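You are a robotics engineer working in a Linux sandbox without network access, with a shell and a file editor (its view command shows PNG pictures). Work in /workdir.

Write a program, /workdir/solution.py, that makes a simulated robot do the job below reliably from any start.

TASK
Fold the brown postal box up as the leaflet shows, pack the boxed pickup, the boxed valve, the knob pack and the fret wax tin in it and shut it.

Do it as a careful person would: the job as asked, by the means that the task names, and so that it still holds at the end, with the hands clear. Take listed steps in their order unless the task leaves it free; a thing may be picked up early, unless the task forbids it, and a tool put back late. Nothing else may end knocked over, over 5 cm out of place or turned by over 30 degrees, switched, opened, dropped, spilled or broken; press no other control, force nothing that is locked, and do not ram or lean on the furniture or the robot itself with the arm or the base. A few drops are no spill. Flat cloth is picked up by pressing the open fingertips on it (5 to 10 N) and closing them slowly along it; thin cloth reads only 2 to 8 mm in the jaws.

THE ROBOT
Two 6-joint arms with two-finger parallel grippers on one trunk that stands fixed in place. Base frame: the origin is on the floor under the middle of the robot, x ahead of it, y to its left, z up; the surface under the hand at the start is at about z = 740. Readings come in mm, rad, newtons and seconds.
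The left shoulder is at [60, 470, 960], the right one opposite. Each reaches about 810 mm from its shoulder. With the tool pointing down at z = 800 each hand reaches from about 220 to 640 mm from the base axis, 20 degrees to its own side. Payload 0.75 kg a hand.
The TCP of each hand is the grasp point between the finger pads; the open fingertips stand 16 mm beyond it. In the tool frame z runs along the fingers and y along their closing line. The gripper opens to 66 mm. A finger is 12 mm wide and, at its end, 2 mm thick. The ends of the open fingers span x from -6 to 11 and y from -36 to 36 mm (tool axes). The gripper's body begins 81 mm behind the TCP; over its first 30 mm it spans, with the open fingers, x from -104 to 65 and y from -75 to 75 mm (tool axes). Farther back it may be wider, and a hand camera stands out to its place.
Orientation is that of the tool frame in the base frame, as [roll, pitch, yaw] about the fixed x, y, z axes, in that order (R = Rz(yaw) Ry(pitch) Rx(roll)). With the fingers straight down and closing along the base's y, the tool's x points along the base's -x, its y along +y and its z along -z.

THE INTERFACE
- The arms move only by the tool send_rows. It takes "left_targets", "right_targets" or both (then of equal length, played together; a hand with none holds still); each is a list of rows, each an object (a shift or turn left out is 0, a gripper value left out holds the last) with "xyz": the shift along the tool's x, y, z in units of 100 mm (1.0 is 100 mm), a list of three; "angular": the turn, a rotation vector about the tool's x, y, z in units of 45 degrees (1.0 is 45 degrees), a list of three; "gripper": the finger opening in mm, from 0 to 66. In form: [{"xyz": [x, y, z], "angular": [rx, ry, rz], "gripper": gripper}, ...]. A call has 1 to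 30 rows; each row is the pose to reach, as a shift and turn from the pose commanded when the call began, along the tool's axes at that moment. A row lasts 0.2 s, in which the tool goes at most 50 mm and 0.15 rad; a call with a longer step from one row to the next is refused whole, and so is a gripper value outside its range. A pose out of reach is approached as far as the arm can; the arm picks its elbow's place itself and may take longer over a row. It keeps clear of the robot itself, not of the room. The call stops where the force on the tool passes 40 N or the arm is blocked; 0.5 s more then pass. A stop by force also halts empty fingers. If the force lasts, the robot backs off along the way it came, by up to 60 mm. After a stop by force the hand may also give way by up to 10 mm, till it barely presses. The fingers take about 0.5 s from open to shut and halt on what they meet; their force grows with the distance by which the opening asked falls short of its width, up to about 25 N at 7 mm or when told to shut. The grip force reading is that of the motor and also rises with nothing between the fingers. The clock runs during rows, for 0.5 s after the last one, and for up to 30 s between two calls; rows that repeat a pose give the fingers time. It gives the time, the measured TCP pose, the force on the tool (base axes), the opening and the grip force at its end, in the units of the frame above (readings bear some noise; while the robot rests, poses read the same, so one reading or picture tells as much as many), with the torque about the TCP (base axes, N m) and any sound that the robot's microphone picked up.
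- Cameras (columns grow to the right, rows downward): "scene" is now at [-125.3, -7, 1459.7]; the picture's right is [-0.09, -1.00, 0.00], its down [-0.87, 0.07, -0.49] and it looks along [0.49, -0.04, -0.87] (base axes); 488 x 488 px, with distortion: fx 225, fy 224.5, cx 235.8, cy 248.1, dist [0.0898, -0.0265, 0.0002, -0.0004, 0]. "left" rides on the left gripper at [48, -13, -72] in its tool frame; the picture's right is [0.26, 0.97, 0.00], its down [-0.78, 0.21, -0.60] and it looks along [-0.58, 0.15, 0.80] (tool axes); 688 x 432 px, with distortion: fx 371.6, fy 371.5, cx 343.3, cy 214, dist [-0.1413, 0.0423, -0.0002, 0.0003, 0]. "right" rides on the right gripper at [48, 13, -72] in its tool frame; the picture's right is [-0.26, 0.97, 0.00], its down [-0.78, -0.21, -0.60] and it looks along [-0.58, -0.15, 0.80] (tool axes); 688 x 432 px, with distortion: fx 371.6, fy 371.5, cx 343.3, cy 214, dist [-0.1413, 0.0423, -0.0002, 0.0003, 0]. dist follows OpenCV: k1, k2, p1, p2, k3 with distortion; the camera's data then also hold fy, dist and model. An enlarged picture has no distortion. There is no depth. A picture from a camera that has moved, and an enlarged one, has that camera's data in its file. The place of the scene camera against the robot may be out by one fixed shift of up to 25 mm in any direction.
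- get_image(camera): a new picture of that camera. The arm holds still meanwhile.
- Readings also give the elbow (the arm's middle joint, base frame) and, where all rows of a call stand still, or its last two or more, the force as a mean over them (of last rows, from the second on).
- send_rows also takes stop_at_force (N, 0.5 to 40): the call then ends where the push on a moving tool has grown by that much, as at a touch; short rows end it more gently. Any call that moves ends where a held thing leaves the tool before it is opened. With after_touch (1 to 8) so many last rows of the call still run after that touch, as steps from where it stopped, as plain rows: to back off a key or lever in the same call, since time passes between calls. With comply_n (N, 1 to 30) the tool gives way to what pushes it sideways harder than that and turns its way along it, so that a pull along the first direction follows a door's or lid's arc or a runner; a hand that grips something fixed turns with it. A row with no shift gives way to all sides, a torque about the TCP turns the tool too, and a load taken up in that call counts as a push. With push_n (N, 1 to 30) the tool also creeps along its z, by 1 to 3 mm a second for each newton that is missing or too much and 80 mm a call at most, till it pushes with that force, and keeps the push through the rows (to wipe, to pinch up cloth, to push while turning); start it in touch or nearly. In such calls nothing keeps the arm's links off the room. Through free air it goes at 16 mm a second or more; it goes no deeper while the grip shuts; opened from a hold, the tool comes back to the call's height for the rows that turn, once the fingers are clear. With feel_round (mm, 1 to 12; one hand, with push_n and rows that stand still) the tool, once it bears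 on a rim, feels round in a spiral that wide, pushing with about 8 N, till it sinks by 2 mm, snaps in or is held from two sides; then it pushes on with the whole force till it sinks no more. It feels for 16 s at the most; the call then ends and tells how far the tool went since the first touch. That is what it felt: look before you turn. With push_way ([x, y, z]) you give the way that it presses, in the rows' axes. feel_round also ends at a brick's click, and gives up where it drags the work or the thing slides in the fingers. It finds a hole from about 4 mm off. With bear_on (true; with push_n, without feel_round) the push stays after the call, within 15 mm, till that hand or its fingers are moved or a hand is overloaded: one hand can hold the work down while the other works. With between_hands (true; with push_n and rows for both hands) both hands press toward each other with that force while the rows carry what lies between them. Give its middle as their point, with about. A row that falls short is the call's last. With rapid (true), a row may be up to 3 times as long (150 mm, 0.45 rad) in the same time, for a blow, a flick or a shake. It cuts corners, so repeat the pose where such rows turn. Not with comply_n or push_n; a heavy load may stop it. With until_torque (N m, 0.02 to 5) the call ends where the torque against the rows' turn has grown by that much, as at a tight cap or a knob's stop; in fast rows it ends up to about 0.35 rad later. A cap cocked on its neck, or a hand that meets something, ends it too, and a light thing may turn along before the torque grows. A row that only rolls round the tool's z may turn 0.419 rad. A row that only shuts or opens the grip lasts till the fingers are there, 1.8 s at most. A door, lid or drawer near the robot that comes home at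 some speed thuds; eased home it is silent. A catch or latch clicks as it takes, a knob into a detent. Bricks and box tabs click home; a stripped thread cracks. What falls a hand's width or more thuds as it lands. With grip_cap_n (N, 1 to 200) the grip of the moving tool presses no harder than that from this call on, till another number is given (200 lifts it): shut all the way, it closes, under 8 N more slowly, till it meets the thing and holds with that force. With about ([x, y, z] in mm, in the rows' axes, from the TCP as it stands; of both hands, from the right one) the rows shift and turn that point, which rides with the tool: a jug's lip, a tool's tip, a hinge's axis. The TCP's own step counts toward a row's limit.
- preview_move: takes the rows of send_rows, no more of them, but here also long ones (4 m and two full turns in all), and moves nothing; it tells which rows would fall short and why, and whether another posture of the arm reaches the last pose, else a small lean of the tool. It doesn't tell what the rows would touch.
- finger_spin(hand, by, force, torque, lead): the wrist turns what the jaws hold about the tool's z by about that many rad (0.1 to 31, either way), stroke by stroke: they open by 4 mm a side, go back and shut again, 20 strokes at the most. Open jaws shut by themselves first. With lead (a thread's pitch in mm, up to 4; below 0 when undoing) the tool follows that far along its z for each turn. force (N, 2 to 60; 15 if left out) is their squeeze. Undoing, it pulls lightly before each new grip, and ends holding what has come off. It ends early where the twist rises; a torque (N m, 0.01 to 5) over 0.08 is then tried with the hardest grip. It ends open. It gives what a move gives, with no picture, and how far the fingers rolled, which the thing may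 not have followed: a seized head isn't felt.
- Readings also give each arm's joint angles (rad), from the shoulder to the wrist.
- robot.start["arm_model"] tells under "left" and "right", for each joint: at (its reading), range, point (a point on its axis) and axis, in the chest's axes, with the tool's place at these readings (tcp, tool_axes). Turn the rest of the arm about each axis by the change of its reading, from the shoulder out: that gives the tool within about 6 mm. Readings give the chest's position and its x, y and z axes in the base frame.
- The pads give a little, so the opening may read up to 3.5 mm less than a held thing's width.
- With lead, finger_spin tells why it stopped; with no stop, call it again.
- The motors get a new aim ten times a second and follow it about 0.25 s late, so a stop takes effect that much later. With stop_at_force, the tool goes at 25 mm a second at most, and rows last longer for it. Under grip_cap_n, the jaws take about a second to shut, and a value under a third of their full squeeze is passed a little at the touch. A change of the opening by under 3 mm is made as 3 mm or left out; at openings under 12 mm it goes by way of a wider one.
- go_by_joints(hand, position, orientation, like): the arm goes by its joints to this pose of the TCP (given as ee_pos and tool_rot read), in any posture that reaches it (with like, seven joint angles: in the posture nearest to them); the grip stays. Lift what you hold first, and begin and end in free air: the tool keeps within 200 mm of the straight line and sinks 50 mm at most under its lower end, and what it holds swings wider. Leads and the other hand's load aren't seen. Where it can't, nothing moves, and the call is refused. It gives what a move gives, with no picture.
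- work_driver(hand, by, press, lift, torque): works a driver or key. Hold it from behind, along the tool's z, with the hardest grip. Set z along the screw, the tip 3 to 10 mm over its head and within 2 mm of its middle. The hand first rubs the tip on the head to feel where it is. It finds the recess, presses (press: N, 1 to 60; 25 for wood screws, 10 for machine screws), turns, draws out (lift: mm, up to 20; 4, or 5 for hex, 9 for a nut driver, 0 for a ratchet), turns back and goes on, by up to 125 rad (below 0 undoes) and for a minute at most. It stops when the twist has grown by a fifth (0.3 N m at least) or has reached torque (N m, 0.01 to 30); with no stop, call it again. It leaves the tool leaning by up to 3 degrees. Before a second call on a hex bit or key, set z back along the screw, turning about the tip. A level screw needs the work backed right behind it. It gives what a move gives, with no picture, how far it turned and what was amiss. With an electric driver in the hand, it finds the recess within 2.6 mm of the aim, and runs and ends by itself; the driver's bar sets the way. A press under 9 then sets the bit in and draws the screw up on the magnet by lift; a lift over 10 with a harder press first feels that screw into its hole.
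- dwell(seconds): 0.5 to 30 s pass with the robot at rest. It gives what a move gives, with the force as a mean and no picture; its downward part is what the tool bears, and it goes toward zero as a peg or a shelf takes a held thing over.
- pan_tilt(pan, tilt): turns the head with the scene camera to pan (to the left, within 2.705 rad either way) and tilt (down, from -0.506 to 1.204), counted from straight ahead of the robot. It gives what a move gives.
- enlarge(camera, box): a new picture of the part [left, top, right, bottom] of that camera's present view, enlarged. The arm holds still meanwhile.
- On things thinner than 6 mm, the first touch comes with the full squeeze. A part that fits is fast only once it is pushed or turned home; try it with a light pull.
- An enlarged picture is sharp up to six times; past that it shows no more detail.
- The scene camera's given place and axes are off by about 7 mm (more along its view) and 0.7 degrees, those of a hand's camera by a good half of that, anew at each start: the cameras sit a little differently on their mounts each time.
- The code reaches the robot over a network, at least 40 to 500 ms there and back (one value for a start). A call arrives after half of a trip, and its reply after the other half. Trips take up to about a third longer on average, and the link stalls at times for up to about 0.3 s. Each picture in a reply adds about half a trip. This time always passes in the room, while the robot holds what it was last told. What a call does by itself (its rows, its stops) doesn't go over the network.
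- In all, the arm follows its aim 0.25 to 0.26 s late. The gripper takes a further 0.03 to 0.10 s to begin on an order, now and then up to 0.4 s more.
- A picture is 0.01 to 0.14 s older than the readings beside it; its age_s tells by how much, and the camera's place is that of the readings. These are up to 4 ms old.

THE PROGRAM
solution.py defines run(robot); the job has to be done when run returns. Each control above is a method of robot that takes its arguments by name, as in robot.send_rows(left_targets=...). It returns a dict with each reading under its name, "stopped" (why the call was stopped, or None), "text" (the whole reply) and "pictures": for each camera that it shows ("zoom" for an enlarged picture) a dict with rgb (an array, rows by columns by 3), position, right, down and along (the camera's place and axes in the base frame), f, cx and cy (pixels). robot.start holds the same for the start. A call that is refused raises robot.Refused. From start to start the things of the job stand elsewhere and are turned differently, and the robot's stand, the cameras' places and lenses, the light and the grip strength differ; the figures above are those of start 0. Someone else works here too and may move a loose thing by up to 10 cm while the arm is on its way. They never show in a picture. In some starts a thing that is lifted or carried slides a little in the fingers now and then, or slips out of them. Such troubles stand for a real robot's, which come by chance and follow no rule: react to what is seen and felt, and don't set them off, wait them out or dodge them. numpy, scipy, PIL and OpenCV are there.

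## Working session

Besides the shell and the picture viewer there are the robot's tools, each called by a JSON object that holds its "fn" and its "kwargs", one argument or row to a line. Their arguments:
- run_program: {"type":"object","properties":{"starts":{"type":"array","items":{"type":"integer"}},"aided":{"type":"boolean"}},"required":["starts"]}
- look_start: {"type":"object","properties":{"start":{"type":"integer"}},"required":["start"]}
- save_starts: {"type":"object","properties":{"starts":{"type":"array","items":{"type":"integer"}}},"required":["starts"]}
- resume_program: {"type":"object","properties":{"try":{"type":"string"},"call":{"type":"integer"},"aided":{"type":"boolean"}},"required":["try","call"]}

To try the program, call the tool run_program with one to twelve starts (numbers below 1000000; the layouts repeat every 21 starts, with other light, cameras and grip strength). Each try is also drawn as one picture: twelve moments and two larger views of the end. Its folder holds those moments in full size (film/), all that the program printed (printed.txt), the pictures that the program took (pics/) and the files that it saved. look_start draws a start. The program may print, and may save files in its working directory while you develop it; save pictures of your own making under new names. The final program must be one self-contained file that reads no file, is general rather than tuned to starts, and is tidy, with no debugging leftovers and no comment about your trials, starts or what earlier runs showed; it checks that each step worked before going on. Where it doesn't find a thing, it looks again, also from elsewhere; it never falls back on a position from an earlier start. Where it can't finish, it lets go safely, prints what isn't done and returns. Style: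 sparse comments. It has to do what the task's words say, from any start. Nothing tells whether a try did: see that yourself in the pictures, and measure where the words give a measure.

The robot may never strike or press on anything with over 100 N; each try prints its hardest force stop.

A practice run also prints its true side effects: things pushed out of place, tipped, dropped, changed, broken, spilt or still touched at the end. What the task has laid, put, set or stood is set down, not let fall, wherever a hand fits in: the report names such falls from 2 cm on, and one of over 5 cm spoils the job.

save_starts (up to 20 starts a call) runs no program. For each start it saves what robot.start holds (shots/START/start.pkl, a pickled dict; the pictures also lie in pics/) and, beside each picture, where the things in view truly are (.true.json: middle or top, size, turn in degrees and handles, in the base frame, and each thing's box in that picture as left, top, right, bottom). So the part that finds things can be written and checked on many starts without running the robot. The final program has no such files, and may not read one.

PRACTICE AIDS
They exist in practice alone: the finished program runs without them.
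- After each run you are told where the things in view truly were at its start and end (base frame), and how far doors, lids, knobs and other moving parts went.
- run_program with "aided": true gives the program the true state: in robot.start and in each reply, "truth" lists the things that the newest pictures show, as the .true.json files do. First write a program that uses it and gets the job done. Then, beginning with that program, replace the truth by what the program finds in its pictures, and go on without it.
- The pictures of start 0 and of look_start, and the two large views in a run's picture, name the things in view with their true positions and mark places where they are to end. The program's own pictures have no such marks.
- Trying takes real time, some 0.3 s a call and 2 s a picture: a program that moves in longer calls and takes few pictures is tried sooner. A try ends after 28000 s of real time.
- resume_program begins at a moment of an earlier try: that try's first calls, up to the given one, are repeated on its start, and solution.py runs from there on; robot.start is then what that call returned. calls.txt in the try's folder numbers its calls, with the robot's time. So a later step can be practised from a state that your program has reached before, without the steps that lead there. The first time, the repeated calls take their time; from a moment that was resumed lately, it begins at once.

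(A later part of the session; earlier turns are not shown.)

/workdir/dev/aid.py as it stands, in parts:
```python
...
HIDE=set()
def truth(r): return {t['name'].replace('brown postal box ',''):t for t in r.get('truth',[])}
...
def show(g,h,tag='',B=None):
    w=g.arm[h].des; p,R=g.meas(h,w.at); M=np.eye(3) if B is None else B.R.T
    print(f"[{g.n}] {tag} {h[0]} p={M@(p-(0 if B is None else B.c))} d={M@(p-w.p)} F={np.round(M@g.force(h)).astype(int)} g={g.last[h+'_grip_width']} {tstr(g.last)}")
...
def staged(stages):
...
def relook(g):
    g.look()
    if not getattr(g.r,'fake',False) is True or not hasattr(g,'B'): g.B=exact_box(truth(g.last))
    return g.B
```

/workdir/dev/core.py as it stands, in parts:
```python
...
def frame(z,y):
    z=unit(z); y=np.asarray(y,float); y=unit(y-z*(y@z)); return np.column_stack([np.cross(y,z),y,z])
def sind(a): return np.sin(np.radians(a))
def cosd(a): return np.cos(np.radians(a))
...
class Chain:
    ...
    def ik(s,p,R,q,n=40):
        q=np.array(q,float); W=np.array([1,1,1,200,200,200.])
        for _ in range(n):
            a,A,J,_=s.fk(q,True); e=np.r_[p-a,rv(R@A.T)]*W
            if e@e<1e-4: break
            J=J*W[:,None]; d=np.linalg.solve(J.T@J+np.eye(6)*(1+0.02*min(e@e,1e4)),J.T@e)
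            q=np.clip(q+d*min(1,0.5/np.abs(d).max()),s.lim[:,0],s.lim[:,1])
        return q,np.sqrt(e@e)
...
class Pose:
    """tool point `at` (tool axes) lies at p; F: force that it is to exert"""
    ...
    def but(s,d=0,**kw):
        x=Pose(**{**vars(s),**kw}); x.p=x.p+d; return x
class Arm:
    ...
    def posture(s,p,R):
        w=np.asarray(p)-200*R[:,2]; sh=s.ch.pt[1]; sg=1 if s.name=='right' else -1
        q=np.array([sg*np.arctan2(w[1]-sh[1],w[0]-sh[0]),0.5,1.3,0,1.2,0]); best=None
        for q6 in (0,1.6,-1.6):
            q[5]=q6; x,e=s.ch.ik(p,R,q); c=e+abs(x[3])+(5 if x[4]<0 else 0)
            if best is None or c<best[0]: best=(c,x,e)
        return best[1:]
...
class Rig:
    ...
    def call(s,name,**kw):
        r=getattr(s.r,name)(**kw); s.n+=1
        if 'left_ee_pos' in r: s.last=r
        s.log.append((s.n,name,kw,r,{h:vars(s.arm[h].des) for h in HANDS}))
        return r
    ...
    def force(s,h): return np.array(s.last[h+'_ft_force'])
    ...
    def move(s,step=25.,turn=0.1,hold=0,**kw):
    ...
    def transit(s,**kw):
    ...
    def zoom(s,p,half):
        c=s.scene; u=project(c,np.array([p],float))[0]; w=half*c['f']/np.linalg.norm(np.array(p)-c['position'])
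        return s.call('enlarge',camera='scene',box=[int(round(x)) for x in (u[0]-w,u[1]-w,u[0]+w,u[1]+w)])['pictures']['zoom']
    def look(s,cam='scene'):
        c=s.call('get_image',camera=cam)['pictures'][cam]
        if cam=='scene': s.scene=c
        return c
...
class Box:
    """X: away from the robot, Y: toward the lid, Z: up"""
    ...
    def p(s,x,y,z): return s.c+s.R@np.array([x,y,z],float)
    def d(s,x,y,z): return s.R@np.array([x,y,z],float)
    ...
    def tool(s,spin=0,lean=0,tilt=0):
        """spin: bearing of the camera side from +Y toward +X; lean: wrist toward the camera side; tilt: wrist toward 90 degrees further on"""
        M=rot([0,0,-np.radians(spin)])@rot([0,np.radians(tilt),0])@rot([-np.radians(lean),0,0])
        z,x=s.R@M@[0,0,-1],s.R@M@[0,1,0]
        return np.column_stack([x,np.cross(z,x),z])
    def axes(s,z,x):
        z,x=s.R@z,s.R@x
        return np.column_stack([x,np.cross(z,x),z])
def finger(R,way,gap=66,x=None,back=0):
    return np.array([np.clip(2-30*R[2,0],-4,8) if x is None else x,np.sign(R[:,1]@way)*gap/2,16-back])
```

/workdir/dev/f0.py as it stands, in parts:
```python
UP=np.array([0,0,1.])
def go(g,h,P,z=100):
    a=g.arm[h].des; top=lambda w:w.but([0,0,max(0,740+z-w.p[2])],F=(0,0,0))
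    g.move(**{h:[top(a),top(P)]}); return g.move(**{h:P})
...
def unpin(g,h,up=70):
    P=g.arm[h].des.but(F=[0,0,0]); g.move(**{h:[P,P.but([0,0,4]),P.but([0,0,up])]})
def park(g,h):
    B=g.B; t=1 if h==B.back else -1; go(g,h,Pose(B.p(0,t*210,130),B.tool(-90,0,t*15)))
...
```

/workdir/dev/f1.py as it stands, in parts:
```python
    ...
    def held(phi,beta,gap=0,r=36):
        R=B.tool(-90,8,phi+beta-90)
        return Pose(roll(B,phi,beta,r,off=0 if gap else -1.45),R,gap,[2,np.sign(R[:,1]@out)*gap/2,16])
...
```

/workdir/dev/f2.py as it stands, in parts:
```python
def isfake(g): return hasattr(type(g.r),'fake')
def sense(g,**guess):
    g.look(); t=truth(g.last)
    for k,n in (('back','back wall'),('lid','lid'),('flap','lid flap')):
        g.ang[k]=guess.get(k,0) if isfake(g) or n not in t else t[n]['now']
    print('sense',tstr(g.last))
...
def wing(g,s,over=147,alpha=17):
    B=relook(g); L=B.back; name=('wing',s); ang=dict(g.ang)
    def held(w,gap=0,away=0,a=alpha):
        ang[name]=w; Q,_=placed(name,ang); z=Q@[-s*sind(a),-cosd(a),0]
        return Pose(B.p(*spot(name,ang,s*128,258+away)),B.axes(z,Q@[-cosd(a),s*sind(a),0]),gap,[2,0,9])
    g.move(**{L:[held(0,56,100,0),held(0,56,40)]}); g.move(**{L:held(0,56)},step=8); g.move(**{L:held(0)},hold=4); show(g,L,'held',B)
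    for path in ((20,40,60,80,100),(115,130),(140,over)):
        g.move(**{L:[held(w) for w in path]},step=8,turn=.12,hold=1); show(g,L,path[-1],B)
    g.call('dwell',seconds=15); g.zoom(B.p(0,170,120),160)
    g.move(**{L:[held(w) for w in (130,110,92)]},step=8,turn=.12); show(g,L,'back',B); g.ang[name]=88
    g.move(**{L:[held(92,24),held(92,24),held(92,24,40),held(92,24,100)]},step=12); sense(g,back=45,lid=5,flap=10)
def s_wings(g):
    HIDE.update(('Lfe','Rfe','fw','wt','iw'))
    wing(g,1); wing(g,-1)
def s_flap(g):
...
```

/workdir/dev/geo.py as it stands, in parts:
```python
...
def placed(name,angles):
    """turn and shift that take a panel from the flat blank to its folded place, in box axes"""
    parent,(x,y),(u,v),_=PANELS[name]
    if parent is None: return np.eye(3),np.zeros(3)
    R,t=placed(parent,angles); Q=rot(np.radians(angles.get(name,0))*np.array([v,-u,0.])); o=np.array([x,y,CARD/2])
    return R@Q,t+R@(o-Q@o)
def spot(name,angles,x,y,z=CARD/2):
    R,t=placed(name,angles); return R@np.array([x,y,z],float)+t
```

```bash
cd /workdir/dev; sed -i 's/Q@\[-s\*cosd(a),sind(a),0\]/Q@[-cosd(a),s*sind(a),0]/; s/alpha=20/alpha=17/' f2.py
./b.sh core.py geo.py aid.py cals.py RES.py f0.py f1.py f2.py; python3 fake.py 0 | sed -n '/stage 7/,$p' | cut -c1-200
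```

```text
== stage 7 s_back_up call 180
  #195 s_back_up HANDS l.fing-r.body:22
sense box=436,-85,741,2,0 
== stage 8 s_wings call 199
  #203 wing l.fing-wing1:-1
  #204 wing l.fing-wing1:-1
  #205 wing l.fing-flap:-0 l.rail-flap:6
  #206 wing l.rail-flap:4 l.fing-lid:-0 l.fing-flap:-1
  #209 wing l.rail-flap:3 l.fing-lid:3 l.fing-flap:-1
sense box=436,-85,741,2,0 
  #215 wing l.fing-wing-1:-1
  #216 wing l.fing-wing-1:-1 l.SING 0.19 l.JUMP 0.49
  #217 wing l.fing-flap:-1 l.rail-flap:7
  #218 wing l.rail-flap:4 l.fing-lid:-0 l.fing-flap:-1
  #221 wing l.rail-flap:4 l.fing-lid:3 l.fing-flap:-1
sense box=436,-85,741,2,0 
== stage 9 s_flap call 223
  #227 s_flap l.fing-flap:-1
  #228 s_flap l.fing-flap:-1 l.rail-flap:-0 l.cam-flap:-1 l.d405-flap:-0 l.rail-lid:0 l.body-flap:8 l.cam-lid:1 l.fing-lid:0
  #229 s_flap l.rail-lid:-1 l.rail-flap:-1 l.d405-lid:-1 l.d405-flap:-1 l.d405-wing1:-1 l.body-flap:-1 l.cam-lid:-1 l.cam-flap:-1 l.body-lid:-0
  #230 s_flap l.fing-flap:-1
  #231 s_flap l.fing-flap:-1
  #234 s_flap l.fing-flap:-1
sense box=436,-85,741,2,0 
== stage 10 done call 237
```

```bash
cd /workdir/dev; python3 - <<'E'
s=open('f2.py').read()
s=s.replace("g.move(**{L:held(0)},hold=4); show(g,L,'held',B)\n","g.move(**{L:held(0)},hold=4); show(g,L,'held',B)\n    rest=ang['back']; ang['back']=g.ang['back']=62; g.move(**{L:held(0)},step=10)\n")
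s=s.replace("show(g,L,'back',B); g.ang[name]=88\n","ang['back']=g.ang['back']=rest; g.move(**{L:held(92)},step=10); show(g,L,'back',B); g.ang[name]=88\n")
open('f2.py','w').write(s)
E
./b.sh core.py geo.py aid.py cals.py RES.py f0.py f1.py f2.py; python3 fake.py 0 | sed -n '/stage 8/,/stage 9/p' | grep -E "SING|JUMP|REACH|ROLL|HANDS|ERR|leaflet"
```

```text
ERR IK MISS left [542. 134. 897.] 6.8 [0.44, 1.22, 0.03, 0.53, 1.96, 0.63]
```

```bash
cd /workdir/dev; sed -i "s/ang\['back'\]=g.ang\['back'\]=62;/ang['back']=g.ang['back']=62 if s<0 else 42;/" f2.py
./b.sh core.py geo.py aid.py cals.py RES.py f0.py f1.py f2.py; python3 fake.py 0 | sed -n '/stage 8/,/stage 9/p' | grep -E "SING|JUMP|REACH|ROLL|HANDS|ERR|leaflet"
```

```text
  #218 wing l.fing-wing-1:-1 l.SING 0.18 l.JUMP 0.60
  #220 wing l.fing-flap:-1 l.rail-flap:7 l.ROLL 3.02
ERR IK MISS left [347.7 103.3 911.7] 4.3 [0.79, 0.44, 1.45, 0.27, 1.28, 3.05]
```

```bash
cd /workdir/dev; cat > k1.py <<'E'
exec(open('core.py').read()); exec(open('geo.py').read())
np.set_printoptions(precision=2)
st=pickle.load(open('/workdir/shots/0/start.pkl','rb')); A=Arm('left',st); B=Box([428,-42],0)
for s in (-1,1):
 for sign in ((1,-1) if s<0 else (1,)):
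  for a in (0,17):
   for back in (35,45,60):
    ang={'back':back,'lid':5}; out=[]; q=None
    for w in (0,30,60,90,120,147):
        ang['wing',s]=w; Q,_=placed(('wing',s),ang); P=Pose(B.p(*spot(('wing',s),ang,s*128,258)),B.axes(Q@[-s*sind(a),-cosd(a),0],sign*Q@[-cosd(a),s*sind(a),0]),0,[2,0,9])
        A.ch.lim[5]=[-4,4]
        q,e=A.posture(P.tcp,P.R) if q is None else A.ch.ik(P.tcp,P.R,q); out.append(q)
    o=np.array(out); print(s,sign,a,back,'q2max %.2f'%o[:,1].max(),'q4',o[:,3],'q5',o[:,4],'q6',o[[0,-1],5])
E
python3 k1.py
```

```text
-1 1 0 35 q2max 0.30 q4 [1.54 1.49 1.43 1.38 1.35 1.34] q5 [0.74 0.73 0.73 0.75 0.77 0.79] q6 [-0.82  1.95]
-1 1 0 45 q2max 0.24 q4 [1.12 1.06 1.01 0.97 0.96 0.97] q5 [0.61 0.62 0.64 0.67 0.7  0.72] q6 [-0.27  2.42]
-1 1 0 60 q2max 0.30 q4 [0.44 0.42 0.41 0.4  0.41 0.43] q5 [0.73 0.76 0.8  0.83 0.85 0.85] q6 [0.54 3.07]
-1 1 17 35 q2max 0.39 q4 [2.27 1.73 0.96 0.79 0.82 0.91] q5 [0.56 0.32 0.43 0.67 0.88 1.02] q6 [-1.38  2.34]
-1 1 17 45 q2max 0.38 q4 [1.7  0.51 0.34 0.41 0.54 0.68] q5 [0.23 0.29 0.56 0.8  0.97 1.06] q6 [-0.72  2.69]
-1 1 17 60 q2max 0.48 q4 [-0.04 -0.11 -0.03  0.1   0.24  0.38] q5 [0.43 0.69 0.94 1.13 1.25 1.28] q6 [1.07 3.11]
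-1 -1 0 35 q2max 0.30 q4 [1.55 1.5  1.43 1.37 1.34 1.33] q5 [0.73 0.72 0.73 0.75 0.77 0.79] q6 [-3.98 -1.18]
-1 -1 0 45 q2max 0.25 q4 [1.13 1.06 1.   0.98 0.97 0.99] q5 [0.6  0.61 0.64 0.67 0.7  0.71] q6 [2.87 4.  ]
-1 -1 0 60 q2max 0.30 q4 [0.44 0.41 0.41 0.41 0.42 0.43] q5 [0.72 0.76 0.79 0.83 0.84 0.84] q6 [3.69 4.  ]
-1 -1 17 35 q2max 0.39 q4 [2.31 1.74 0.94 0.79 0.83 0.92] q5 [0.56 0.31 0.43 0.67 0.88 1.02] q6 [1.74 4.  ]
-1 -1 17 45 q2max 0.38 q4 [1.75 0.49 0.35 0.42 0.54 0.68] q5 [0.22 0.29 0.55 0.79 0.97 1.06] q6 [2.38 4.  ]
-1 -1 17 60 q2max 0.49 q4 [-0.05 -0.12 -0.03  0.09  0.24  0.38] q5 [0.42 0.69 0.94 1.14 1.26 1.29] q6 [-2.05 -0.02]
1 1 0 35 q2max 0.78 q4 [1.01 1.   1.01 1.03 1.07 1.1 ] q5 [1.07 1.06 1.04 1.   0.97 0.95] q6 [-0.27 -2.93]
1 1 0 45 q2max 0.75 q4 [0.76 0.74 0.74 0.76 0.78 0.81] q5 [1.08 1.08 1.06 1.02 0.97 0.93] q6 [ 0.02 -2.59]
1 1 0 60 q2max 0.87 q4 [0.4  0.39 0.38 0.38 0.39 0.4 ] q5 [1.29 1.32 1.3  1.24 1.17 1.11] q6 [ 0.41 -2.13]
1 1 17 35 q2max 1.03 q4 [0.9  0.76 0.65 0.62 0.72 1.04] q5 [1.5  1.46 1.28 1.03 0.75 0.57] q6 [-0.06 -2.83]
1 1 17 45 q2max 1.06 q4 [0.74 0.6  0.46 0.38 0.38 0.53] q5 [1.58 1.61 1.44 1.17 0.87 0.62] q6 [ 0.18 -2.31]
1 1 17 60 q2max 1.03 q4 [0.49 0.34 0.21 0.11 0.04 0.05] q5 [1.65 1.66 1.63 1.68 1.23 0.92] q6 [ 0.39 -1.84]
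```

```bash
cd /workdir/dev; sed -i "s/=62 if s<0 else 42;/=42 if s<0 else 45;/; s/wing(g,1); wing(g,-1)/wing(g,1); wing(g,-1,alpha=11)/" f2.py
./b.sh core.py geo.py aid.py cals.py RES.py f0.py f1.py f2.py; python3 fake.py 0 | sed -n '/stage 8/,$p' | grep -E "SING|JUMP|REACH|ROLL|HANDS|ERR|leaflet|done"
```

```text
  #218 wing l.fing-wing-1:-1 l.JUMP 0.28
  #219 wing l.fing-wing-1:-1 l.JUMP 0.25
== stage 10 done call 241
```

{"fn": "resume_program", "kwargs": {
  "try": "032_start0",
  "call": 182,
  "aided": true
}}

```text
start 0: the program ran to its end; ended at 541 s after 22 calls; force stops 0; side effects: spares box is still touched; order wax is still touched; picture: runs/033_start0/film.png
truly, at the start (base frame, mm): brown postal box middle [436.0, -85.0, 741.0], turned 2.0 degrees; boxed pickup middle [492.0, -532.0, 752.0], turned 61.0 degrees; brown postal box inside top [436.0, -83.0, 743.0], turned 2.0 degrees; boxed valve middle [292.0, -380.0, 753.0], turned 47.0 degrees; knob pack middle [282.0, 264.0, 751.0], turned 91.0 degrees; fret wax tin middle [428.0, 317.0, 750.0], turned -113.0 degrees; brown postal box left lid wing middle [316.0, 125.0, 741.0], turned to 0.0 degrees (shut 90.0, open 0.0); brown postal box left back ear middle [309.0, 18.0, 741.0], turned to 0.0 degrees (shut 90.0, open 0.0); brown postal box lid middle [428.0, 126.0, 741.0], turned to 0.0 degrees (shut 90.0, open 0.0); brown postal box back wall middle [432.0, 23.0, 741.0], turned to -0.0 degrees (shut 90.0, open 0.0); brown postal box inner wall middle [443.0, -252.0, 741.0], turned to -0.0 degrees (shut 90.0, open 0.0); brown postal box wall top middle [442.0, -223.0, 741.0], turned to -0.0 degrees (shut 90.0, open 0.0); brown postal box lid flap middle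 [424.0, 225.0, 741.0], turned to 0.0 degrees (shut 90.0, open 0.0); brown postal box left side middle [313.0, -90.0, 741.0], turned to 0.0 degrees (shut 90.0, open 0.0); brown postal box front wall middle [440.0, -193.0, 741.0], turned to -0.0 degrees (shut 90.0, open 0.0); brown postal box right lid wing middle [540.0, 134.0, 741.0], turned to 0.0 degrees (shut 90.0, open 0.0)
truly, at the end (base frame, mm): brown postal box middle [432.0, -40.0, 741.0], turned 0.0 degrees; boxed pickup middle [492.0, -532.0, 752.0], turned 61.0 degrees; brown postal box inside top [432.0, -38.0, 743.0], turned 0.0 degrees; boxed valve middle [292.0, -380.0, 753.0], turned 47.0 degrees; knob pack middle [282.0, 264.0, 751.0], turned 91.0 degrees; fret wax tin middle [432.0, 308.0, 764.0], turned -137.0 degrees; brown postal box lid flap middle [433.0, 270.0, 742.0], turned to -0.0 degrees (shut 90.0, open 0.0); brown postal box inner wall middle [432.0, -115.0, 770.0], turned to 100.1 degrees (shut 90.0, open 0.0); brown postal box front wall middle [432.0, -122.0, 768.0], turned to 89.6 degrees (shut 90.0, open 0.0); brown postal box wall top middle [432.0, -118.0, 795.0], turned to 79.0 degrees (shut 90.0, open 0.0); brown postal box left front ear middle [364.0, -118.0, 769.0], turned to 89.6 degrees (shut 90.0, open 0.0); brown postal box right front ear middle [500.0, -118.0, 769.0], turned to 89.6 degrees (shut 90.0, open 0.0); brown postal box lid middle [433.0, 171.0, 742.0], turned to -0.0 degrees (shut 90.0, open 0.0); brown postal box left side middle [335.0, -40.0, 768.0], turned to 88.7 degrees (shut 90.0, open 0.0); brown postal box right side middle [529.0, -40.0, 768.0], turned to 88.7 degrees (shut 90.0, open 0.0); brown postal box left back ear middle [365.0, 40.0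, 769.0], turned to 87.2 degrees (shut 90.0, open 0.0)
truly, parts that move: brown postal box left lid wing turns from 90 (shut) to 0 (open) degrees: 0 at the start, 0 to 0.1 on the way, 0.1 at the end; brown postal box left back ear turns from 90 (shut) to 0 (open) degrees: 0 at the start, 0 to 87.4 on the way, 87.2 at the end; brown postal box lid turns from 90 (shut) to 0 (open) degrees: 0 at the start, -0.1 to 0.2 on the way, -0 at the end; brown postal box back wall turns from 90 (shut) to 0 (open) degrees: -0 at the start, -1.8 to 0.2 on the way, 0 at the end; brown postal box inner wall turns from 90 (shut) to 0 (open) degrees: -0 at the start, -0 to 127.8 on the way, 100.1 at the end; brown postal box wall top turns from 90 (shut) to 0 (open) degrees: -0 at the start, -0 to 80.4 on the way, 79 at the end; brown postal box lid flap turns from 90 (shut) to 0 (open) degrees: 0 at the start, -0.2 to 0.1 on the way, -0 at the end; brown postal box left side turns from 90 (shut) to 0 (open) degrees: 0 at the start, 0 to 88.8 on the way, 88.7 at the end
== stage 7 s_back_up call 183
[190] edge l p=[  7.  326.6  12.2] d=[ 7.  -5.5 12.2] F=[-5  7 21] g=60.8 box=432,-41,741,0,0 Ls=89 Rs=89 Lbe=87
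[191] r=36.1 a=65 l p=[ -2.7 297.4  32.7] d=[ -2.7 -12.   -2.5] F=[ 0  1 -4] g=60.1 box=432,-41,741,0,0 Ls=89 Rs=89 Lbe=87
[193] edge l p=[  8.  322.9  12.3] d=[ 8.  -3.6 12.3] F=[-5 10 21] g=61.2 box=432,-40,741,0,0 Ls=89 Rs=89 Lbe=87
[194] r=36.4 a=64 l p=[ -1.6 294.5  32.6] d=[ -1.6 -11.3  -2.5] F=[-1  1 -4] g=60.1 box=432,-40,741,0,0 Ls=89 Rs=89 Lbe=87
[196] edge l p=[  7.4 322.2  12.4] d=[ 7.4 -0.8 12.4] F=[-9 14 26] g=61.6 box=432,-40,741,0,0 Ls=89 Rs=89 Lbe=87
[197] r=35.6 a=63 l p=[ -2.7 293.8  31.7] d=[ -2.7 -11.2  -3.5] F=[-1  0 -5] g=60.1 box=432,-40,741,0,0 Ls=89 Rs=89 Lbe=87
[199] edge l p=[  8.8 322.2  12.8] d=[ 8.8  0.  12.8] F=[-9 15 25] g=62.0 box=432,-40,741,0,0 Ls=89 Rs=89 Lbe=87
[200] r=37.0 a=65 l p=[ -1.3 293.3  33.6] d=[ -1.3 -11.8  -1.6] F=[ 0  2 -4] g=60.1 box=432,-40,741,0,0 Ls=89 Rs=89 Lbe=87
[202] edge l p=[  9.2 322.3  12.4] d=[ 9.2  0.1 12.4] F=[-8 15 22] g=61.6 box=432,-40,741,0,0 Ls=89 Rs=89 Lbe=87
[203] r=37.7 a=64 l p=[ -1.2 294.1  34. ] d=[ -1.2 -11.1  -1.2] F=[-1  1 -4] g=60.1 box=432,-40,741,0,0 Ls=89 Rs=89 Lbe=87
ERR scoop
```

```bash
cd /workdir; python3 - <<'E'
import json,numpy as np
seen=False
for n in range(20):
    T={}
    for c in ('scene','left','right'):
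        for t in json.load(open(f'shots/{n}/pics/000_{c}.true.json'))['things']: T[t['name']]=t
    if not seen: print(T['boxed pickup'],T['fret wax tin'],T['knob pack'],T['boxed valve'],sep='\n'); seen=True; print([k for k in T if 'postal' not in k])
    b=T['brown postal box']; s=f"{n:2d} box {b['centre'][0]:.0f},{b['centre'][1]:.0f},{b['yaw']:.0f} "
    for k in ('boxed pickup','boxed valve','knob pack','fret wax tin'):
        if k not in T: s+=' | -'; continue
        x,y,_=T[k]['centre']; d=np.array([x-60,y-470*np.sign(y)]); a=(T[k]['yaw']-np.degrees(np.arctan2(d[1],d[0]))+90)%180-90
        s+=f" | {x:.0f},{y:.0f} D{np.hypot(*d):.0f} a{abs(a):.0f}"
    print(s)
E
```

```text
{'name': 'boxed pickup', 'centre': [492.0, -532.0, 752.0], 'size': [90.0, 36.0, 24.0], 'yaw': 61.0, 'tilt': 0, 'foot_top_z': [740.0, 764.0], 'box': [123, 99, 229, 165]}
{'name': 'fret wax tin', 'centre': [428.0, 317.0, 750.0], 'size': [48.0, 48.0, 21.0], 'yaw': -113.0, 'tilt': 0, 'foot_top_z': [740.0, 761.0]}
{'name': 'knob pack', 'centre': [282.0, 264.0, 751.0], 'size': [60.0, 42.0, 22.0], 'yaw': 91.0, 'tilt': 0, 'foot_top_z': [740.0, 762.0]}
{'name': 'boxed valve', 'centre': [292.0, -380.0, 753.0], 'size': [75.0, 28.0, 26.0], 'yaw': 47.0, 'tilt': 0, 'foot_top_z': [740.0, 766.0]}
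['boxed pickup', 'boxed valve', 'knob pack', 'fret wax tin']
 0 box 436,-85,2  | 492,-532 D436 a69 | 292,-380 D249 a26 | 282,264 D303 a46 | 428,317 D399 a90
 1 box 459,-112,1  | 280,-342 D255 a74 | 332,-440 D274 a23 | 362,341 D328 a42 | 546,321 D508 a89
 2 box 418,-69,20  | 309,-349 D277 a19 | 529,-338 D487 a53 | 399,326 D368 a3 | 600,150 D628 a47
 3 box 465,-158,27  | 532,-537 D477 a55 | 689,-369 D637 a28 | 398,324 D368 a46 | 514,255 D502 a23
 4 box 432,-72,-7  | 406,-391 D355 a31 | 553,-317 D516 a10 | 558,335 D516 a49 | 275,216 D333 a84
 5 box 444,-43,29  | 383,-380 D335 a25 | 557,-446 D498 a80 | 526,279 D504 a8 | 525,382 D473 a64
 6 box 435,65,156  | 389,-360 D347 a47 | 619,-367 D568 a33 | 534,439 D475 a87 | 316,314 D300 a41
 7 box 336,-80,-27  | 390,-394 D339 a51 | 507,-339 D466 a72 | 354,298 D341 a1 | 540,320 D503 a70
 8 box 381,-117,23  | 345,-386 D297 a41 | 643,-365 D592 a28 | 697,225 D682 a62 | 391,326 D361 a45
 9 box 444,-95,8  | 516,-432 D458 a49 | 452,-350 D410 a12 | 548,350 D503 a74 | 415,296 D395 a13
10 box 499,-30,5  | 411,-354 D370 a76 | 561,-351 D515 a74 | 276,232 D321 a48 | 329,379 D284 a81
11 box 366,-77,-15  | 558,-363 D509 a1 | 388,-371 D343 a63 | 432,383 D382 a55 | 646,202 D644 a79
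12 box 447,-55,-2  | 345,-297 D333 a79 | 567,-454 D507 a83 | 717,265 D688 a63 | 537,440 D478 a81
13 box 395,-166,29  | 306,-493 D247 a59 | 434,-445 D375 a9 | 417,361 D373 a77 | 574,140 D611 a73
14 box 347,-11,-37  | 532,-417 D475 a67 | 311,-322 D291 a1 | 386,337 D352 a88 | 608,347 D562 a37
15 box 448,39,-175  | 542,-387 D489 a34 | 279,-230 D325 a55 | 672,283 D640 a8 | 341,379 D295 a27
16 box 447,-45,20  | 358,-459 D298 a2 | 514,-291 D488 a18 | 365,344 D330 a29 | 641,356 D592 a28
17 box 450,-105,31  | 517,-353 D472 a15 | 293,-435 D236 a3 | 408,415 D352 a51 | 274,315 D264 a51
18 box 405,0,21  | 563,-388 D510 a20 | 399,-364 D355 a47 | 602,240 D589 a41 | 454,378 D405 a55
19 box 390,-38,9  | 339,-355 D302 a76 | 447,-406 D392 a5 | 553,210 D557 a38 | 512,415 D455 a89
```

```bash
cd /workdir/dev; cat > f3.py <<'E'
ITEMS={'boxed pickup':(90,36,24),'boxed valve':(75,28,26),'knob pack':(60,42,22),'fret wax tin':(48,48,21)}
PLACES={'boxed pickup':(-48,8),'boxed valve':(-3,33),'knob pack':(46,40),'fret wax tin':(33,-26)}
HULL=np.array([(x,y,z) for xs,ys,zs in (((-28,28),(-77,77),(-81,-125)),((-111,),(-22,22),(-94,-150)),((66,),(-24,24),(-68,-95))) for x in xs for y in ys for z in zs],float)
def grasp(p,bearing,lean,side,grip):
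    u=np.array([cosd(bearing),sind(bearing),0]); z=-UP*cosd(lean)-u*sind(lean)
    return Pose([p[0],p[1],740+9],frame(z,side*np.cross(z,u)),grip,[2,0,16])
def strain(arm,P):
    q,e=arm.posture(P.tcp,P.R); H=P.tcp+HULL@P.R.T
    plate=np.maximum(H[:,0]-182,H[:,2]-833).min()
    return e*10+100*max(0,q[1]-1.05)+100*max(0,.6-q[2])+40*max(0,abs(q[5])-2.5)+40*max(0,.4-abs(q[4]))+max(0,35-plate)+.05*max(0,(H[:,0]-.55*(H[:,2]-740)).max()-590)+.5*abs(q[5])
def carry(g,name,to,bearing=None):
    g.look(); t=truth(g.last if not isfake(g) else g.r.start)[name]; p=np.array(t['centre']); l,w,_=ITEMS[name]
    h='left' if p[1]>0 else 'right'; arm=g.arm[h]; bearing=(90 if h=='left' else -90) if bearing is None else bearing
    ways=[(strain(arm,grasp(p,b,lean,side,66))+strain(arm,grasp(to,bearing,lean,side,66))+lean/10,b,lean,side)
          for b in t['yaw']+np.arange(0,360,45 if l==w else 180) for lean in (18,28,38) for side in (1,-1)]
    cost,b,lean,side=min(ways); print('carry',name,np.round(min(ways),1))
    P,T=grasp(p,b,lean,side,66),grasp(to,bearing,lean,side,0)
    g.transit(**{h:P.but(UP*110)}); g.move(**{h:P.but(UP*30)}); g.move(**{h:P},step=10); f0=g.force(h)
    g.move(**{h:P.but(grip=0)},hold=4); show(g,h,'gripped')
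    g.move(**{h:P.but(UP*100,grip=0)}); show(g,h,'lifted'); g.transit(**{h:T.but(UP*100)}); g.move(**{h:T.but(UP*25)}); g.move(**{h:T.but(UP*3)},step=6,hold=1); show(g,h,'down')
    T=T.but(UP*3,grip=w+7); g.move(**{h:T},hold=2); g.move(**{h:T.but(-T.R[:,2]*30)},step=10); g.move(**{h:T.but(-T.R[:,2]*30+UP*75)})
def s_clear(g):
    B=relook(g); carry(g,'fret wax tin',(570,380),150); park(g,'left')
def s_pack(g):
    B=relook(g); unpin(g,B.front); park(g,B.back)
    for name in ITEMS:
        if name=='knob pack': park(g,'right')
        carry(g,name,B.p(*PLACES[name],0))
    park(g,'left'); g.look(); g.zoom(B.p(0,40,20),200)
run=staged([s_begin,s_sides,s_front_ears,s_back_ears,s_front_lift,s_front_roll,s_front_seat,s_clear,s_back_up,s_wings,s_flap,done])
E
sed -i '/^run=staged/d' f2.py
./b.sh core.py geo.py aid.py cals.py RES.py f0.py f1.py f2.py f3.py; python3 fake.py 0 | sed -n '/stage 7/,$p' | grep -E "SING|JUMP|REACH|ROLL|HANDS|ERR|leaflet|done|carry|PLATE|Error"
```

```text
carry fret wax tin [  2.7 112.   18.    1. ]
  #210 s_back_up HANDS l.fing-r.body:22
  #233 wing l.fing-wing-1:-1 l.JUMP 0.28
  #234 wing l.fing-wing-1:-1 l.JUMP 0.25
== stage 11 done call 256
```

{"fn": "resume_program", "kwargs": {
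  "try": "032_start0",
  "call": 182,
  "aided": true
}}

```text
start 0: the program ran to its end; ended at 684 s after 77 calls; force stops 0; side effects: spares box is still touched; picture: runs/034_start0/film.png
truly, at the start (base frame, mm): brown postal box middle [436.0, -85.0, 741.0], turned 2.0 degrees; boxed pickup middle [492.0, -532.0, 752.0], turned 61.0 degrees; brown postal box inside top [436.0, -83.0, 743.0], turned 2.0 degrees; boxed valve middle [292.0, -380.0, 753.0], turned 47.0 degrees; knob pack middle [282.0, 264.0, 751.0], turned 91.0 degrees; fret wax tin middle [428.0, 317.0, 750.0], turned -113.0 degrees; brown postal box left lid wing middle [316.0, 125.0, 741.0], turned to 0.0 degrees (shut 90.0, open 0.0); brown postal box left back ear middle [309.0, 18.0, 741.0], turned to 0.0 degrees (shut 90.0, open 0.0); brown postal box lid middle [428.0, 126.0, 741.0], turned to 0.0 degrees (shut 90.0, open 0.0); brown postal box back wall middle [432.0, 23.0, 741.0], turned to -0.0 degrees (shut 90.0, open 0.0); brown postal box inner wall middle [443.0, -252.0, 741.0], turned to -0.0 degrees (shut 90.0, open 0.0); brown postal box wall top middle [442.0, -223.0, 741.0], turned to -0.0 degrees (shut 90.0, open 0.0); brown postal box lid flap middle [424.0, 225.0, 741.0], turned to 0.0 degrees (shut 90.0, open 0.0); brown postal box left side middle [313.0, -90.0, 741.0], turned to 0.0 degrees (shut 90.0, open 0.0); brown postal box front wall middle [440.0, -193.0, 741.0], turned to -0.0 degrees (shut 90.0, open 0.0); brown postal box right lid wing middle [540.0, 134.0, 741.0], turned to 0.0 degrees (shut 90.0, open 0.0)
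truly, at the end (base frame, mm): brown postal box middle [434.0, -40.0, 741.0], turned 0.0 degrees; boxed pickup middle [492.0, -532.0, 752.0], turned 61.0 degrees; brown postal box inside top [434.0, -38.0, 743.0], turned 0.0 degrees; boxed valve middle [292.0, -380.0, 753.0], turned 47.0 degrees; knob pack middle [282.0, 264.0, 751.0], turned 91.0 degrees; fret wax tin middle [570.0, 381.0, 750.0], turned -75.0 degrees; brown postal box inner wall middle [433.0, -114.0, 770.0], turned to 100.4 degrees (shut 90.0, open 0.0); brown postal box front wall middle [433.0, -122.0, 768.0], turned to 89.6 degrees (shut 90.0, open 0.0); brown postal box wall top middle [433.0, -118.0, 795.0], turned to 78.7 degrees (shut 90.0, open 0.0); brown postal box right front ear middle [501.0, -119.0, 769.0], turned to 89.6 degrees (shut 90.0, open 0.0); brown postal box left side middle [337.0, -39.0, 768.0], turned to 88.7 degrees (shut 90.0, open 0.0); brown postal box right side middle [531.0, -40.0, 768.0], turned to 88.7 degrees (shut 90.0, open 0.0); brown postal box lid flap middle [436.0, 242.0, 769.0], turned to 103.6 degrees (shut 90.0, open 0.0); brown postal box left back ear middle [366.0, 40.0, 769.0], turned to 87.4 degrees (shut 90.0, open 0.0); brown postal box right back ear middle [502.0, 39.0, 769.0], turned to 87.9 degrees (shut 90.0, open 0.0); brown postal box back wall middle [434.0, 68.0, 742.0], turned to 0.9 degrees (shut 90.0, open 0.0)
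truly, parts that move: brown postal box left lid wing turns from 90 (shut) to 0 (open) degrees: 0 at the start, 0 to 143.9 on the way, 85.9 at the end; brown postal box left back ear turns from 90 (shut) to 0 (open) degrees: 0 at the start, 0 to 87.5 on the way, 87.4 at the end; brown postal box lid turns from 90 (shut) to 0 (open) degrees: 0 at the start, 0 to 16.3 on the way, 1 at the end; brown postal box back wall turns from 90 (shut) to 0 (open) degrees: -0 at the start, -0.3 to 90.5 on the way, 0.9 at the end; brown postal box inner wall turns from 90 (shut) to 0 (open) degrees: -0 at the start, -0 to 100.4 on the way, 100.4 at the end; brown postal box wall top turns from 90 (shut) to 0 (open) degrees: -0 at the start, -0 to 79.1 on the way, 78.7 at the end; brown postal box lid flap turns from 90 (shut) to 0 (open) degrees: 0 at the start, -23.7 to 172 on the way, 103.6 at the end; brown postal box left side turns from 90 (shut) to 0 (open) degrees: 0 at the start, 0 to 88.8 on the way, 88.7 at the end
9 Rs=89 bw=90 lid=16 fl=23
[215] rest l p=[ -1.6 243.  142.5] d=[-1.6 -0.7 -1.4] F=[ 8 -3 -2] g=59.7 box=433,-40,741,0,0 Ls=89 Rs=89 Lbe=88 lid=4 fl=23
sense box=433,-40,741,0,0 Ls=89 Rs=89 Lbe=88 bw=42 fl=23
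== stage 9 s_wings call 217
[221] held l p=[128.4 204.2 124.4] d=[ 0.4 -1.6 -2.1] F=[-15   5   3] g=2.0 box=433,-40,741,0,0 Ls=89 Rs=89 Lbe=88 bw=42
[223] 100 l p=[ 86.3 172.9 152.3] d=[ 0.8  1.7 -3.9] F=[13 -7 -1] g=2.0 box=433,-40,741,0,0 Ls=89 Rs=89 lid=6 Rw=98 fl=23
[224] 130 l p=[ 70.  179.1 148.3] d=[ 1.5  1.9 -2.9] F=[ 9 -4 -2] g=2.0 box=433,-40,741,0,0 Ls=89 Rs=89 lid=4 Rw=128 fl=9
[225] 147 l p=[ 62.9 185.5 142.4] d=[ 1.5  2.2 -3.7] F=[ 9 -5 -4] g=2.0 box=433,-40,741,0,0 Ls=89 Rs=89 lid=4 Rw=144 fl=-21
[229] back l p=[ 90.3 180.5 149.3] d=[-0.3  1.  -1.9] F=[10 -5 -1] g=2.0 box=433,-39,741,0,0 Ls=89 Rs=89 Lbe=87 lid=5 Rw=91 fl=3
sense box=433,-39,741,0,0 Ls=89 Rs=89 Lbe=87 Rbe=88 bw=42 fl=3
[235] held l p=[-127.2  205.2  127.7] d=[ 0.8 -0.6  1.2] F=[-4  5  4] g=2.0 box=433,-39,741,0,0 Ls=89 Rs=89 Lbe=87 Rbe=88 bw=43
[237] 100 l p=[-85.4 179.5 152.1] d=[0.1 0.3 0.7] F=[-8  5  1] g=2.0 box=433,-39,741,0,0 Ls=89 Rs=89 bw=43 lid=4 Lw=99 fl=3
[238] 130 l p=[-69.  184.8 146.4] d=[-0.4 -0.1  0.4] F=[-8  5  1] g=2.0 box=433,-39,741,0,0 Ls=89 Rs=89 bw=43 lid=4 Lw=129 fl=-6
[239] 147 l p=[-62.5 189.9 142.4] d=[-1.1 -0.9  1.8] F=[-7  4  3] g=2.0 box=433,-39,741,0,0 Ls=89 Rs=89 bw=44 lid=2 Lw=143 fl=-24
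[243] back l p=[-89.  181.5 151. ] d=[ 1.5  2.  -0.2] F=[ 7 -3 -1] g=2.0 box=434,-40,741,0,0 Ls=89 Rs=89 Lbe=87 lid=4 Lw=92 fl=-3
sense box=434,-40,741,0,0 Ls=89 Rs=89 Lbe=87 Rbe=88 bw=42 fl=-3
== stage 10 s_flap call 245
[249] held l p=[-14.7 251.7 172.7] d=[ 0.3 -0.5  0.1] F=[-3  3  4] g=2.0 box=434,-40,741,0,0 Ls=89 Rs=89 Lbe=87 Rbe=88 bw=42 fl=-3
[250] 0.75 l p=[-14.1 275.2  77.1] d=[0.9 0.8 0.3] F=[-8  6  2] g=2.0 box=434,-40,741,0,0 Ls=89 Rs=89 Lbe=87 lid=4 Lw=86 fl=91
[251] 1 l p=[-14.6 267.9  30.1] d=[ 0.4  1.1 -0.8] F=[-6  7  2] g=2.0 box=434,-40,741,0,0 Ls=89 Rs=89 Lbe=87 Lw=86 fl=124
[252] tip l p=[-14.3 268.1  19.5] d=[ 0.7  4.3 -0.4] F=[ 6 -1 -2] g=41.7 box=434,-40,741,0,0 Ls=89 Rs=89 Lw=86 Rw=86 fl=138
[253] down l p=[-13.9 260.9   6.3] d=[ 1.1  2.9 -0.8] F=[-3  6  6] g=39.0 box=434,-40,741,0,0 Ls=89 Rs=89 Lw=86 Rw=86 fl=171
[256] up l p=[-14.6 294.   29.7] d=[ 0.4 -0.1 -1.1] F=[ 7 -4 -3] g=65.9 box=434,-40,741,0,0 Ls=89 Rs=89 Lbe=87 lid=1 Lw=86 fl=104
sense box=434,-40,741,0,0 Ls=89 Rs=89 Lbe=87 Rbe=88 bw=1 fl=104
== stage 11 done call 259
```

```bash
cd /workdir/dev; python3 res.py 034_start0 11
sed -i '/^run=staged/d' f3.py; cat > f4.py <<'E'
def s_shut(g):
    HIDE.update(('Lfe','Rfe','fw','wt','iw'))
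    B=relook(g); F,L=B.front,B.back; out=B.d(0,1,0)
    R=B.tool(-90,0,-38); P=Pose(B.p(0,-79,56),R,0,[2,-2*np.sign(R[2,1]),16])
    go(g,F,P.but([0,0,8])); g.move(**{F:[P,P.but(F=-12*UP)]},step=3,hold=1); show(g,F,'pin',B)
    def held(back,gap=0,r=36):
        return Pose(B.p(*spot('flap',{'back':back,'flap':104},0,287.5+r)),B.tool(-90,0,-14-back),gap,[2,0,9])
    go(g,L,held(0,40,70)); g.move(**{L:held(0,40)},step=8); g.move(**{L:held(0)},hold=4)
    g.move(**{L:[held(b) for b in (10,20,32)]},step=10,hold=12); show(g,L,'lifted',B)
    g.move(**{L:[held(22),held(12),held(12,30),held(12,30),held(12,30,80)]},step=12); sense(g,back=12,flap=104)
    def push(back,lid,r=138,tilt=45,off=0,**kw):
        R=B.tool(-90,0,tilt); return Pose(B.p(*spot('lid',{'back':back,'lid':lid},0,134.7+r,-off)),R,66,finger(R,out,66),**kw)
    W=push(0,0,175,off=-6); g.move(**{L:[W.but(UP*90),W]}); g.move(**{L:push(0,0,135,off=-6)},step=8); show(g,L,'under',B)
    for path in (((10,0,135),(25,3,135),(40,5),(55,7)),((70,10),(82,13),(90,18)),((91,28),),((91,38),),((91,48),),((91,60),),((91,70,138,40),),((91,78,138,36),),((91,85,138,35),)):
        g.move(**{L:[push(*x) for x in path]},step=10,hold=1); show(g,L,path[-1],B); g.ang.update(back=path[-1][0],lid=path[-1][1])
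    for f in (4,10): g.move(**{L:push(91,90,138,35,F=-f*UP)},step=3,hold=3); show(g,L,f,B)
    g.zoom(B.p(0,0,40),170); g.call('dwell',seconds=5); show(g,L,'held',B)
    for lid in (86,78,65): g.move(**{L:push(90,lid,138,35)},step=4,hold=3); show(g,L,lid,B)
    g.move(**{L:g.arm[L].des.but(B.d(0,40,60))}); park(g,L); unpin(g,F); park(g,F); g.look(); show(g,L,'end',B); g.zoom(B.p(0,0,40),170)
run=staged([s_begin,s_sides,s_front_ears,s_back_ears,s_front_lift,s_front_roll,s_front_seat,s_clear,s_back_up,s_wings,s_flap,s_pack,s_shut,done])
E
./b.sh core.py geo.py aid.py cals.py RES.py f0.py f1.py f2.py f3.py f4.py; python3 fake.py 0 | sed -n '/stage 11/,$p' | cut -c1-170
```

```text
call 259
== stage 11 s_pack call 256
carry boxed pickup [  3.1 241.   18.    1. ]
  #271 carry r.fing-side-1:1
carry boxed valve [ 3.1 47.  18.  -1. ]
carry knob pack [ 15. 271.  18.  -1.]
  #291 carry l.fing-flap:2
  #292 carry l.fing-lid:-1 l.fing-flap:-1 l.fing-wing-1:-1 l.rail-PLATE:24
  #293 carry l.rail-PLATE:24
  #298 carry l.fing-ear11:2
  #299 carry l.fing-side1:-0 l.fing-ear11:1
  #300 carry l.fing-side1:3 l.fing-ear11:4
carry fret wax tin [  4.8 -23.   38.   -1. ]
  #305 carry l.fing-flap:-1
  #306 carry l.fing-flap:-1 l.rail-flap:0 l.fing-lid:-0
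  #307 carry l.rail-flap:0
== stage 12 s_shut call 318
  #322 s_shut r.fing-front:2 r.fing-top:0 r.fing-inner:3
  #323 s_shut r.fing-front:2 r.fing-top:0 r.fing-inner:3
  #324 s_shut r.fing-front:2 r.fing-top:0 r.fing-inner:3
  #325 s_shut r.fing-front:2 r.fing-top:0 r.fing-inner:3 l.fing-lid:-0
  #326 s_shut l.fing-lid:-1 l.fing-flap:-1 r.fing-front:2 r.fing-top:0 r.fing-inner:3
  #327 s_shut l.fing-flap:-1 r.fing-front:2 r.fing-top:0 r.fing-inner:3
  #328 s_shut r.fing-front:2 r.fing-top:0 r.fing-inner:3 l.fing-flap:-1
sense box=436,-85,741,2,0 
  #330 s_shut r.fing-front:2 r.fing-top:0 r.fing-inner:3 l.fing-flap:-1
  #331 s_shut l.fing-flap:-1 r.fing-front:2 r.fing-top:0 r.fing-inner:3
  #332 s_shut r.fing-front:2 r.fing-top:0 r.fing-inner:3 l.fing-lid:-1 l.fing-flap:-1
  #333 s_shut l.fing-lid:-1 l.fing-flap:-1 r.fing-front:2 r.fing-top:0 r.fing-inner:3
  #334 s_shut l.fing-lid:-1 r.fing-front:2 r.fing-top:0 r.fing-inner:3
  #335 s_shut l.fing-lid:-1 r.fing-front:2 r.fing-top:0 r.fing-inner:3
  #336 s_shut l.fing-lid:-1 r.fing-front:2 r.fing-top:0 r.fing-inner:3 HANDS l.fing-r.rail:13
  #337 s_shut HANDS l.fing-r.rail:0 l.fing-lid:-1 r.fing-front:2 r.fing-top:0 r.fing-inner:3
  #338 s_shut HANDS l.fing-r.rail:0 l.fing-lid:-1 r.fing-front:2 r.fing-top:0 r.fing-inner:3
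  #339 s_shut HANDS l.rail-r.rail:20 HANDS l.fing-r.fing:1 l.fing-lid:-1 r.fing-front:2 r.fing-top:0 r.fing-inner:3
  #340 s_shut HANDS l.rail-r.rail:5 HANDS l.fing-r.fing:1 l.fing-lid:-1 r.fing-front:2 r.fing-top:0 r.fing-inner:3
  #341 s_shut HANDS l.rail-r.rail:0 HANDS l.fing-r.rail:0 l.fing-lid:-1 r.fing-front:2 r.fing-top:0 r.fing-inner:3 r.fing-flap:4 HANDS l.fing-r.fing:1
  #342 s_shut HANDS l.rail-r.rail:2 HANDS l.fing-r.rail:0 l.fing-lid:-1 r.fing-front:2 r.fing-top:0 r.fing-inner:3 r.fing-flap:4
  #345 s_shut HANDS l.rail-r.rail:1 HANDS l.fing-r.fing:1 l.fing-lid:-1 r.fing-front:2 r.fing-top:0 r.fing-inner:3 r.fing-flap:4 HANDS l.fing-r.rail:0
  #346 s_shut HANDS l.rail-r.rail:9 HANDS l.fing-r.fing:1 l.fing-lid:3 r.fing-front:2 r.fing-top:0 r.fing-inner:3 r.fing-flap:4
  #347 s_shut HANDS l.fing-r.rail:0 r.fing-front:2 r.fing-top:0 r.fing-inner:3 r.fing-flap:4
  #348 s_shut HANDS l.fing-r.rail:1 r.fing-front:2 r.fing-top:0 r.fing-inner:3 r.fing-flap:4
  #349 park r.fing-front:2 r.fing-top:0 r.fing-inner:3 r.fing-flap:4
  #350 park r.fing-front:2 r.fing-top:0 r.fing-inner:3 r.fing-flap:4
  #351 unpin r.fing-front:2 r.fing-top:0 r.fing-inner:3 r.fing-flap:4
== stage 13 done call 355
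```

```bash
cd /workdir/dev; sed -i "s/R=B.tool(-90,0,-38); P=Pose(B.p(0,-79,56)/R=B.tool(-90,0,-58); P=Pose(B.p(-45,-77.5,56)/; s/'lid':lid},0,134.7+r,-off/'lid':lid},25,134.7+r,-off/" f4.py; sed -i "s/(46,40)/(44,38)/; s/(-3,33)/(-4,33)/; s/grip=w+7/grip=w+6/" f3.py
./b.sh core.py geo.py aid.py cals.py RES.py f0.py f1.py f2.py f3.py f4.py; python3 fake.py 0 | sed -n '/stage 12/,$p' | grep -oE "#[0-9]+|HANDS [^ ]+|[lr]\.(SING|JUMP|REACH|ROLL) [^ ]+|ERR.*|[lr]\.(rail|cam|d405|body)-[^ ]+" | tr '\n' ' '
```

```text
#322 #323 #324 #325 #326 #327 #328 #330 #331 #332 #333 #334 #335 #336 #337 #338 #339 l.REACH 1.10,0.57 #340 l.REACH 1.15,0.51 #341 l.REACH 1.17,0.51 #342 l.REACH 1.17,0.51 #345 l.REACH 1.17,0.51 #346 l.REACH 1.15,0.52 #347 l.REACH 1.11,0.53 #348 #349 #350 #351 
```

```bash
cd /workdir/dev; sed -i "s/B.p(-45,-77.5,56)/B.p(-60,-77.5,56)/; s/'lid':lid},25,134.7/'lid':lid},8,134.7/; s/,138,35/,138,39/g; s/138,36/138,40/; s/138,40),),((91,78/138,42),),((91,78/" f4.py
./b.sh core.py geo.py aid.py cals.py RES.py f0.py f1.py f2.py f3.py f4.py; python3 fake.py 0 | sed -n '/stage 12/,$p' | grep -oE "HANDS [^ ]+|[lr]\.(SING|JUMP|REACH|ROLL) [^ ]+|ERR.*|[lr]\.(rail|cam|d405|body)-[^ ]+|done" | tr '\n' ' '
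```

```text
done 
```

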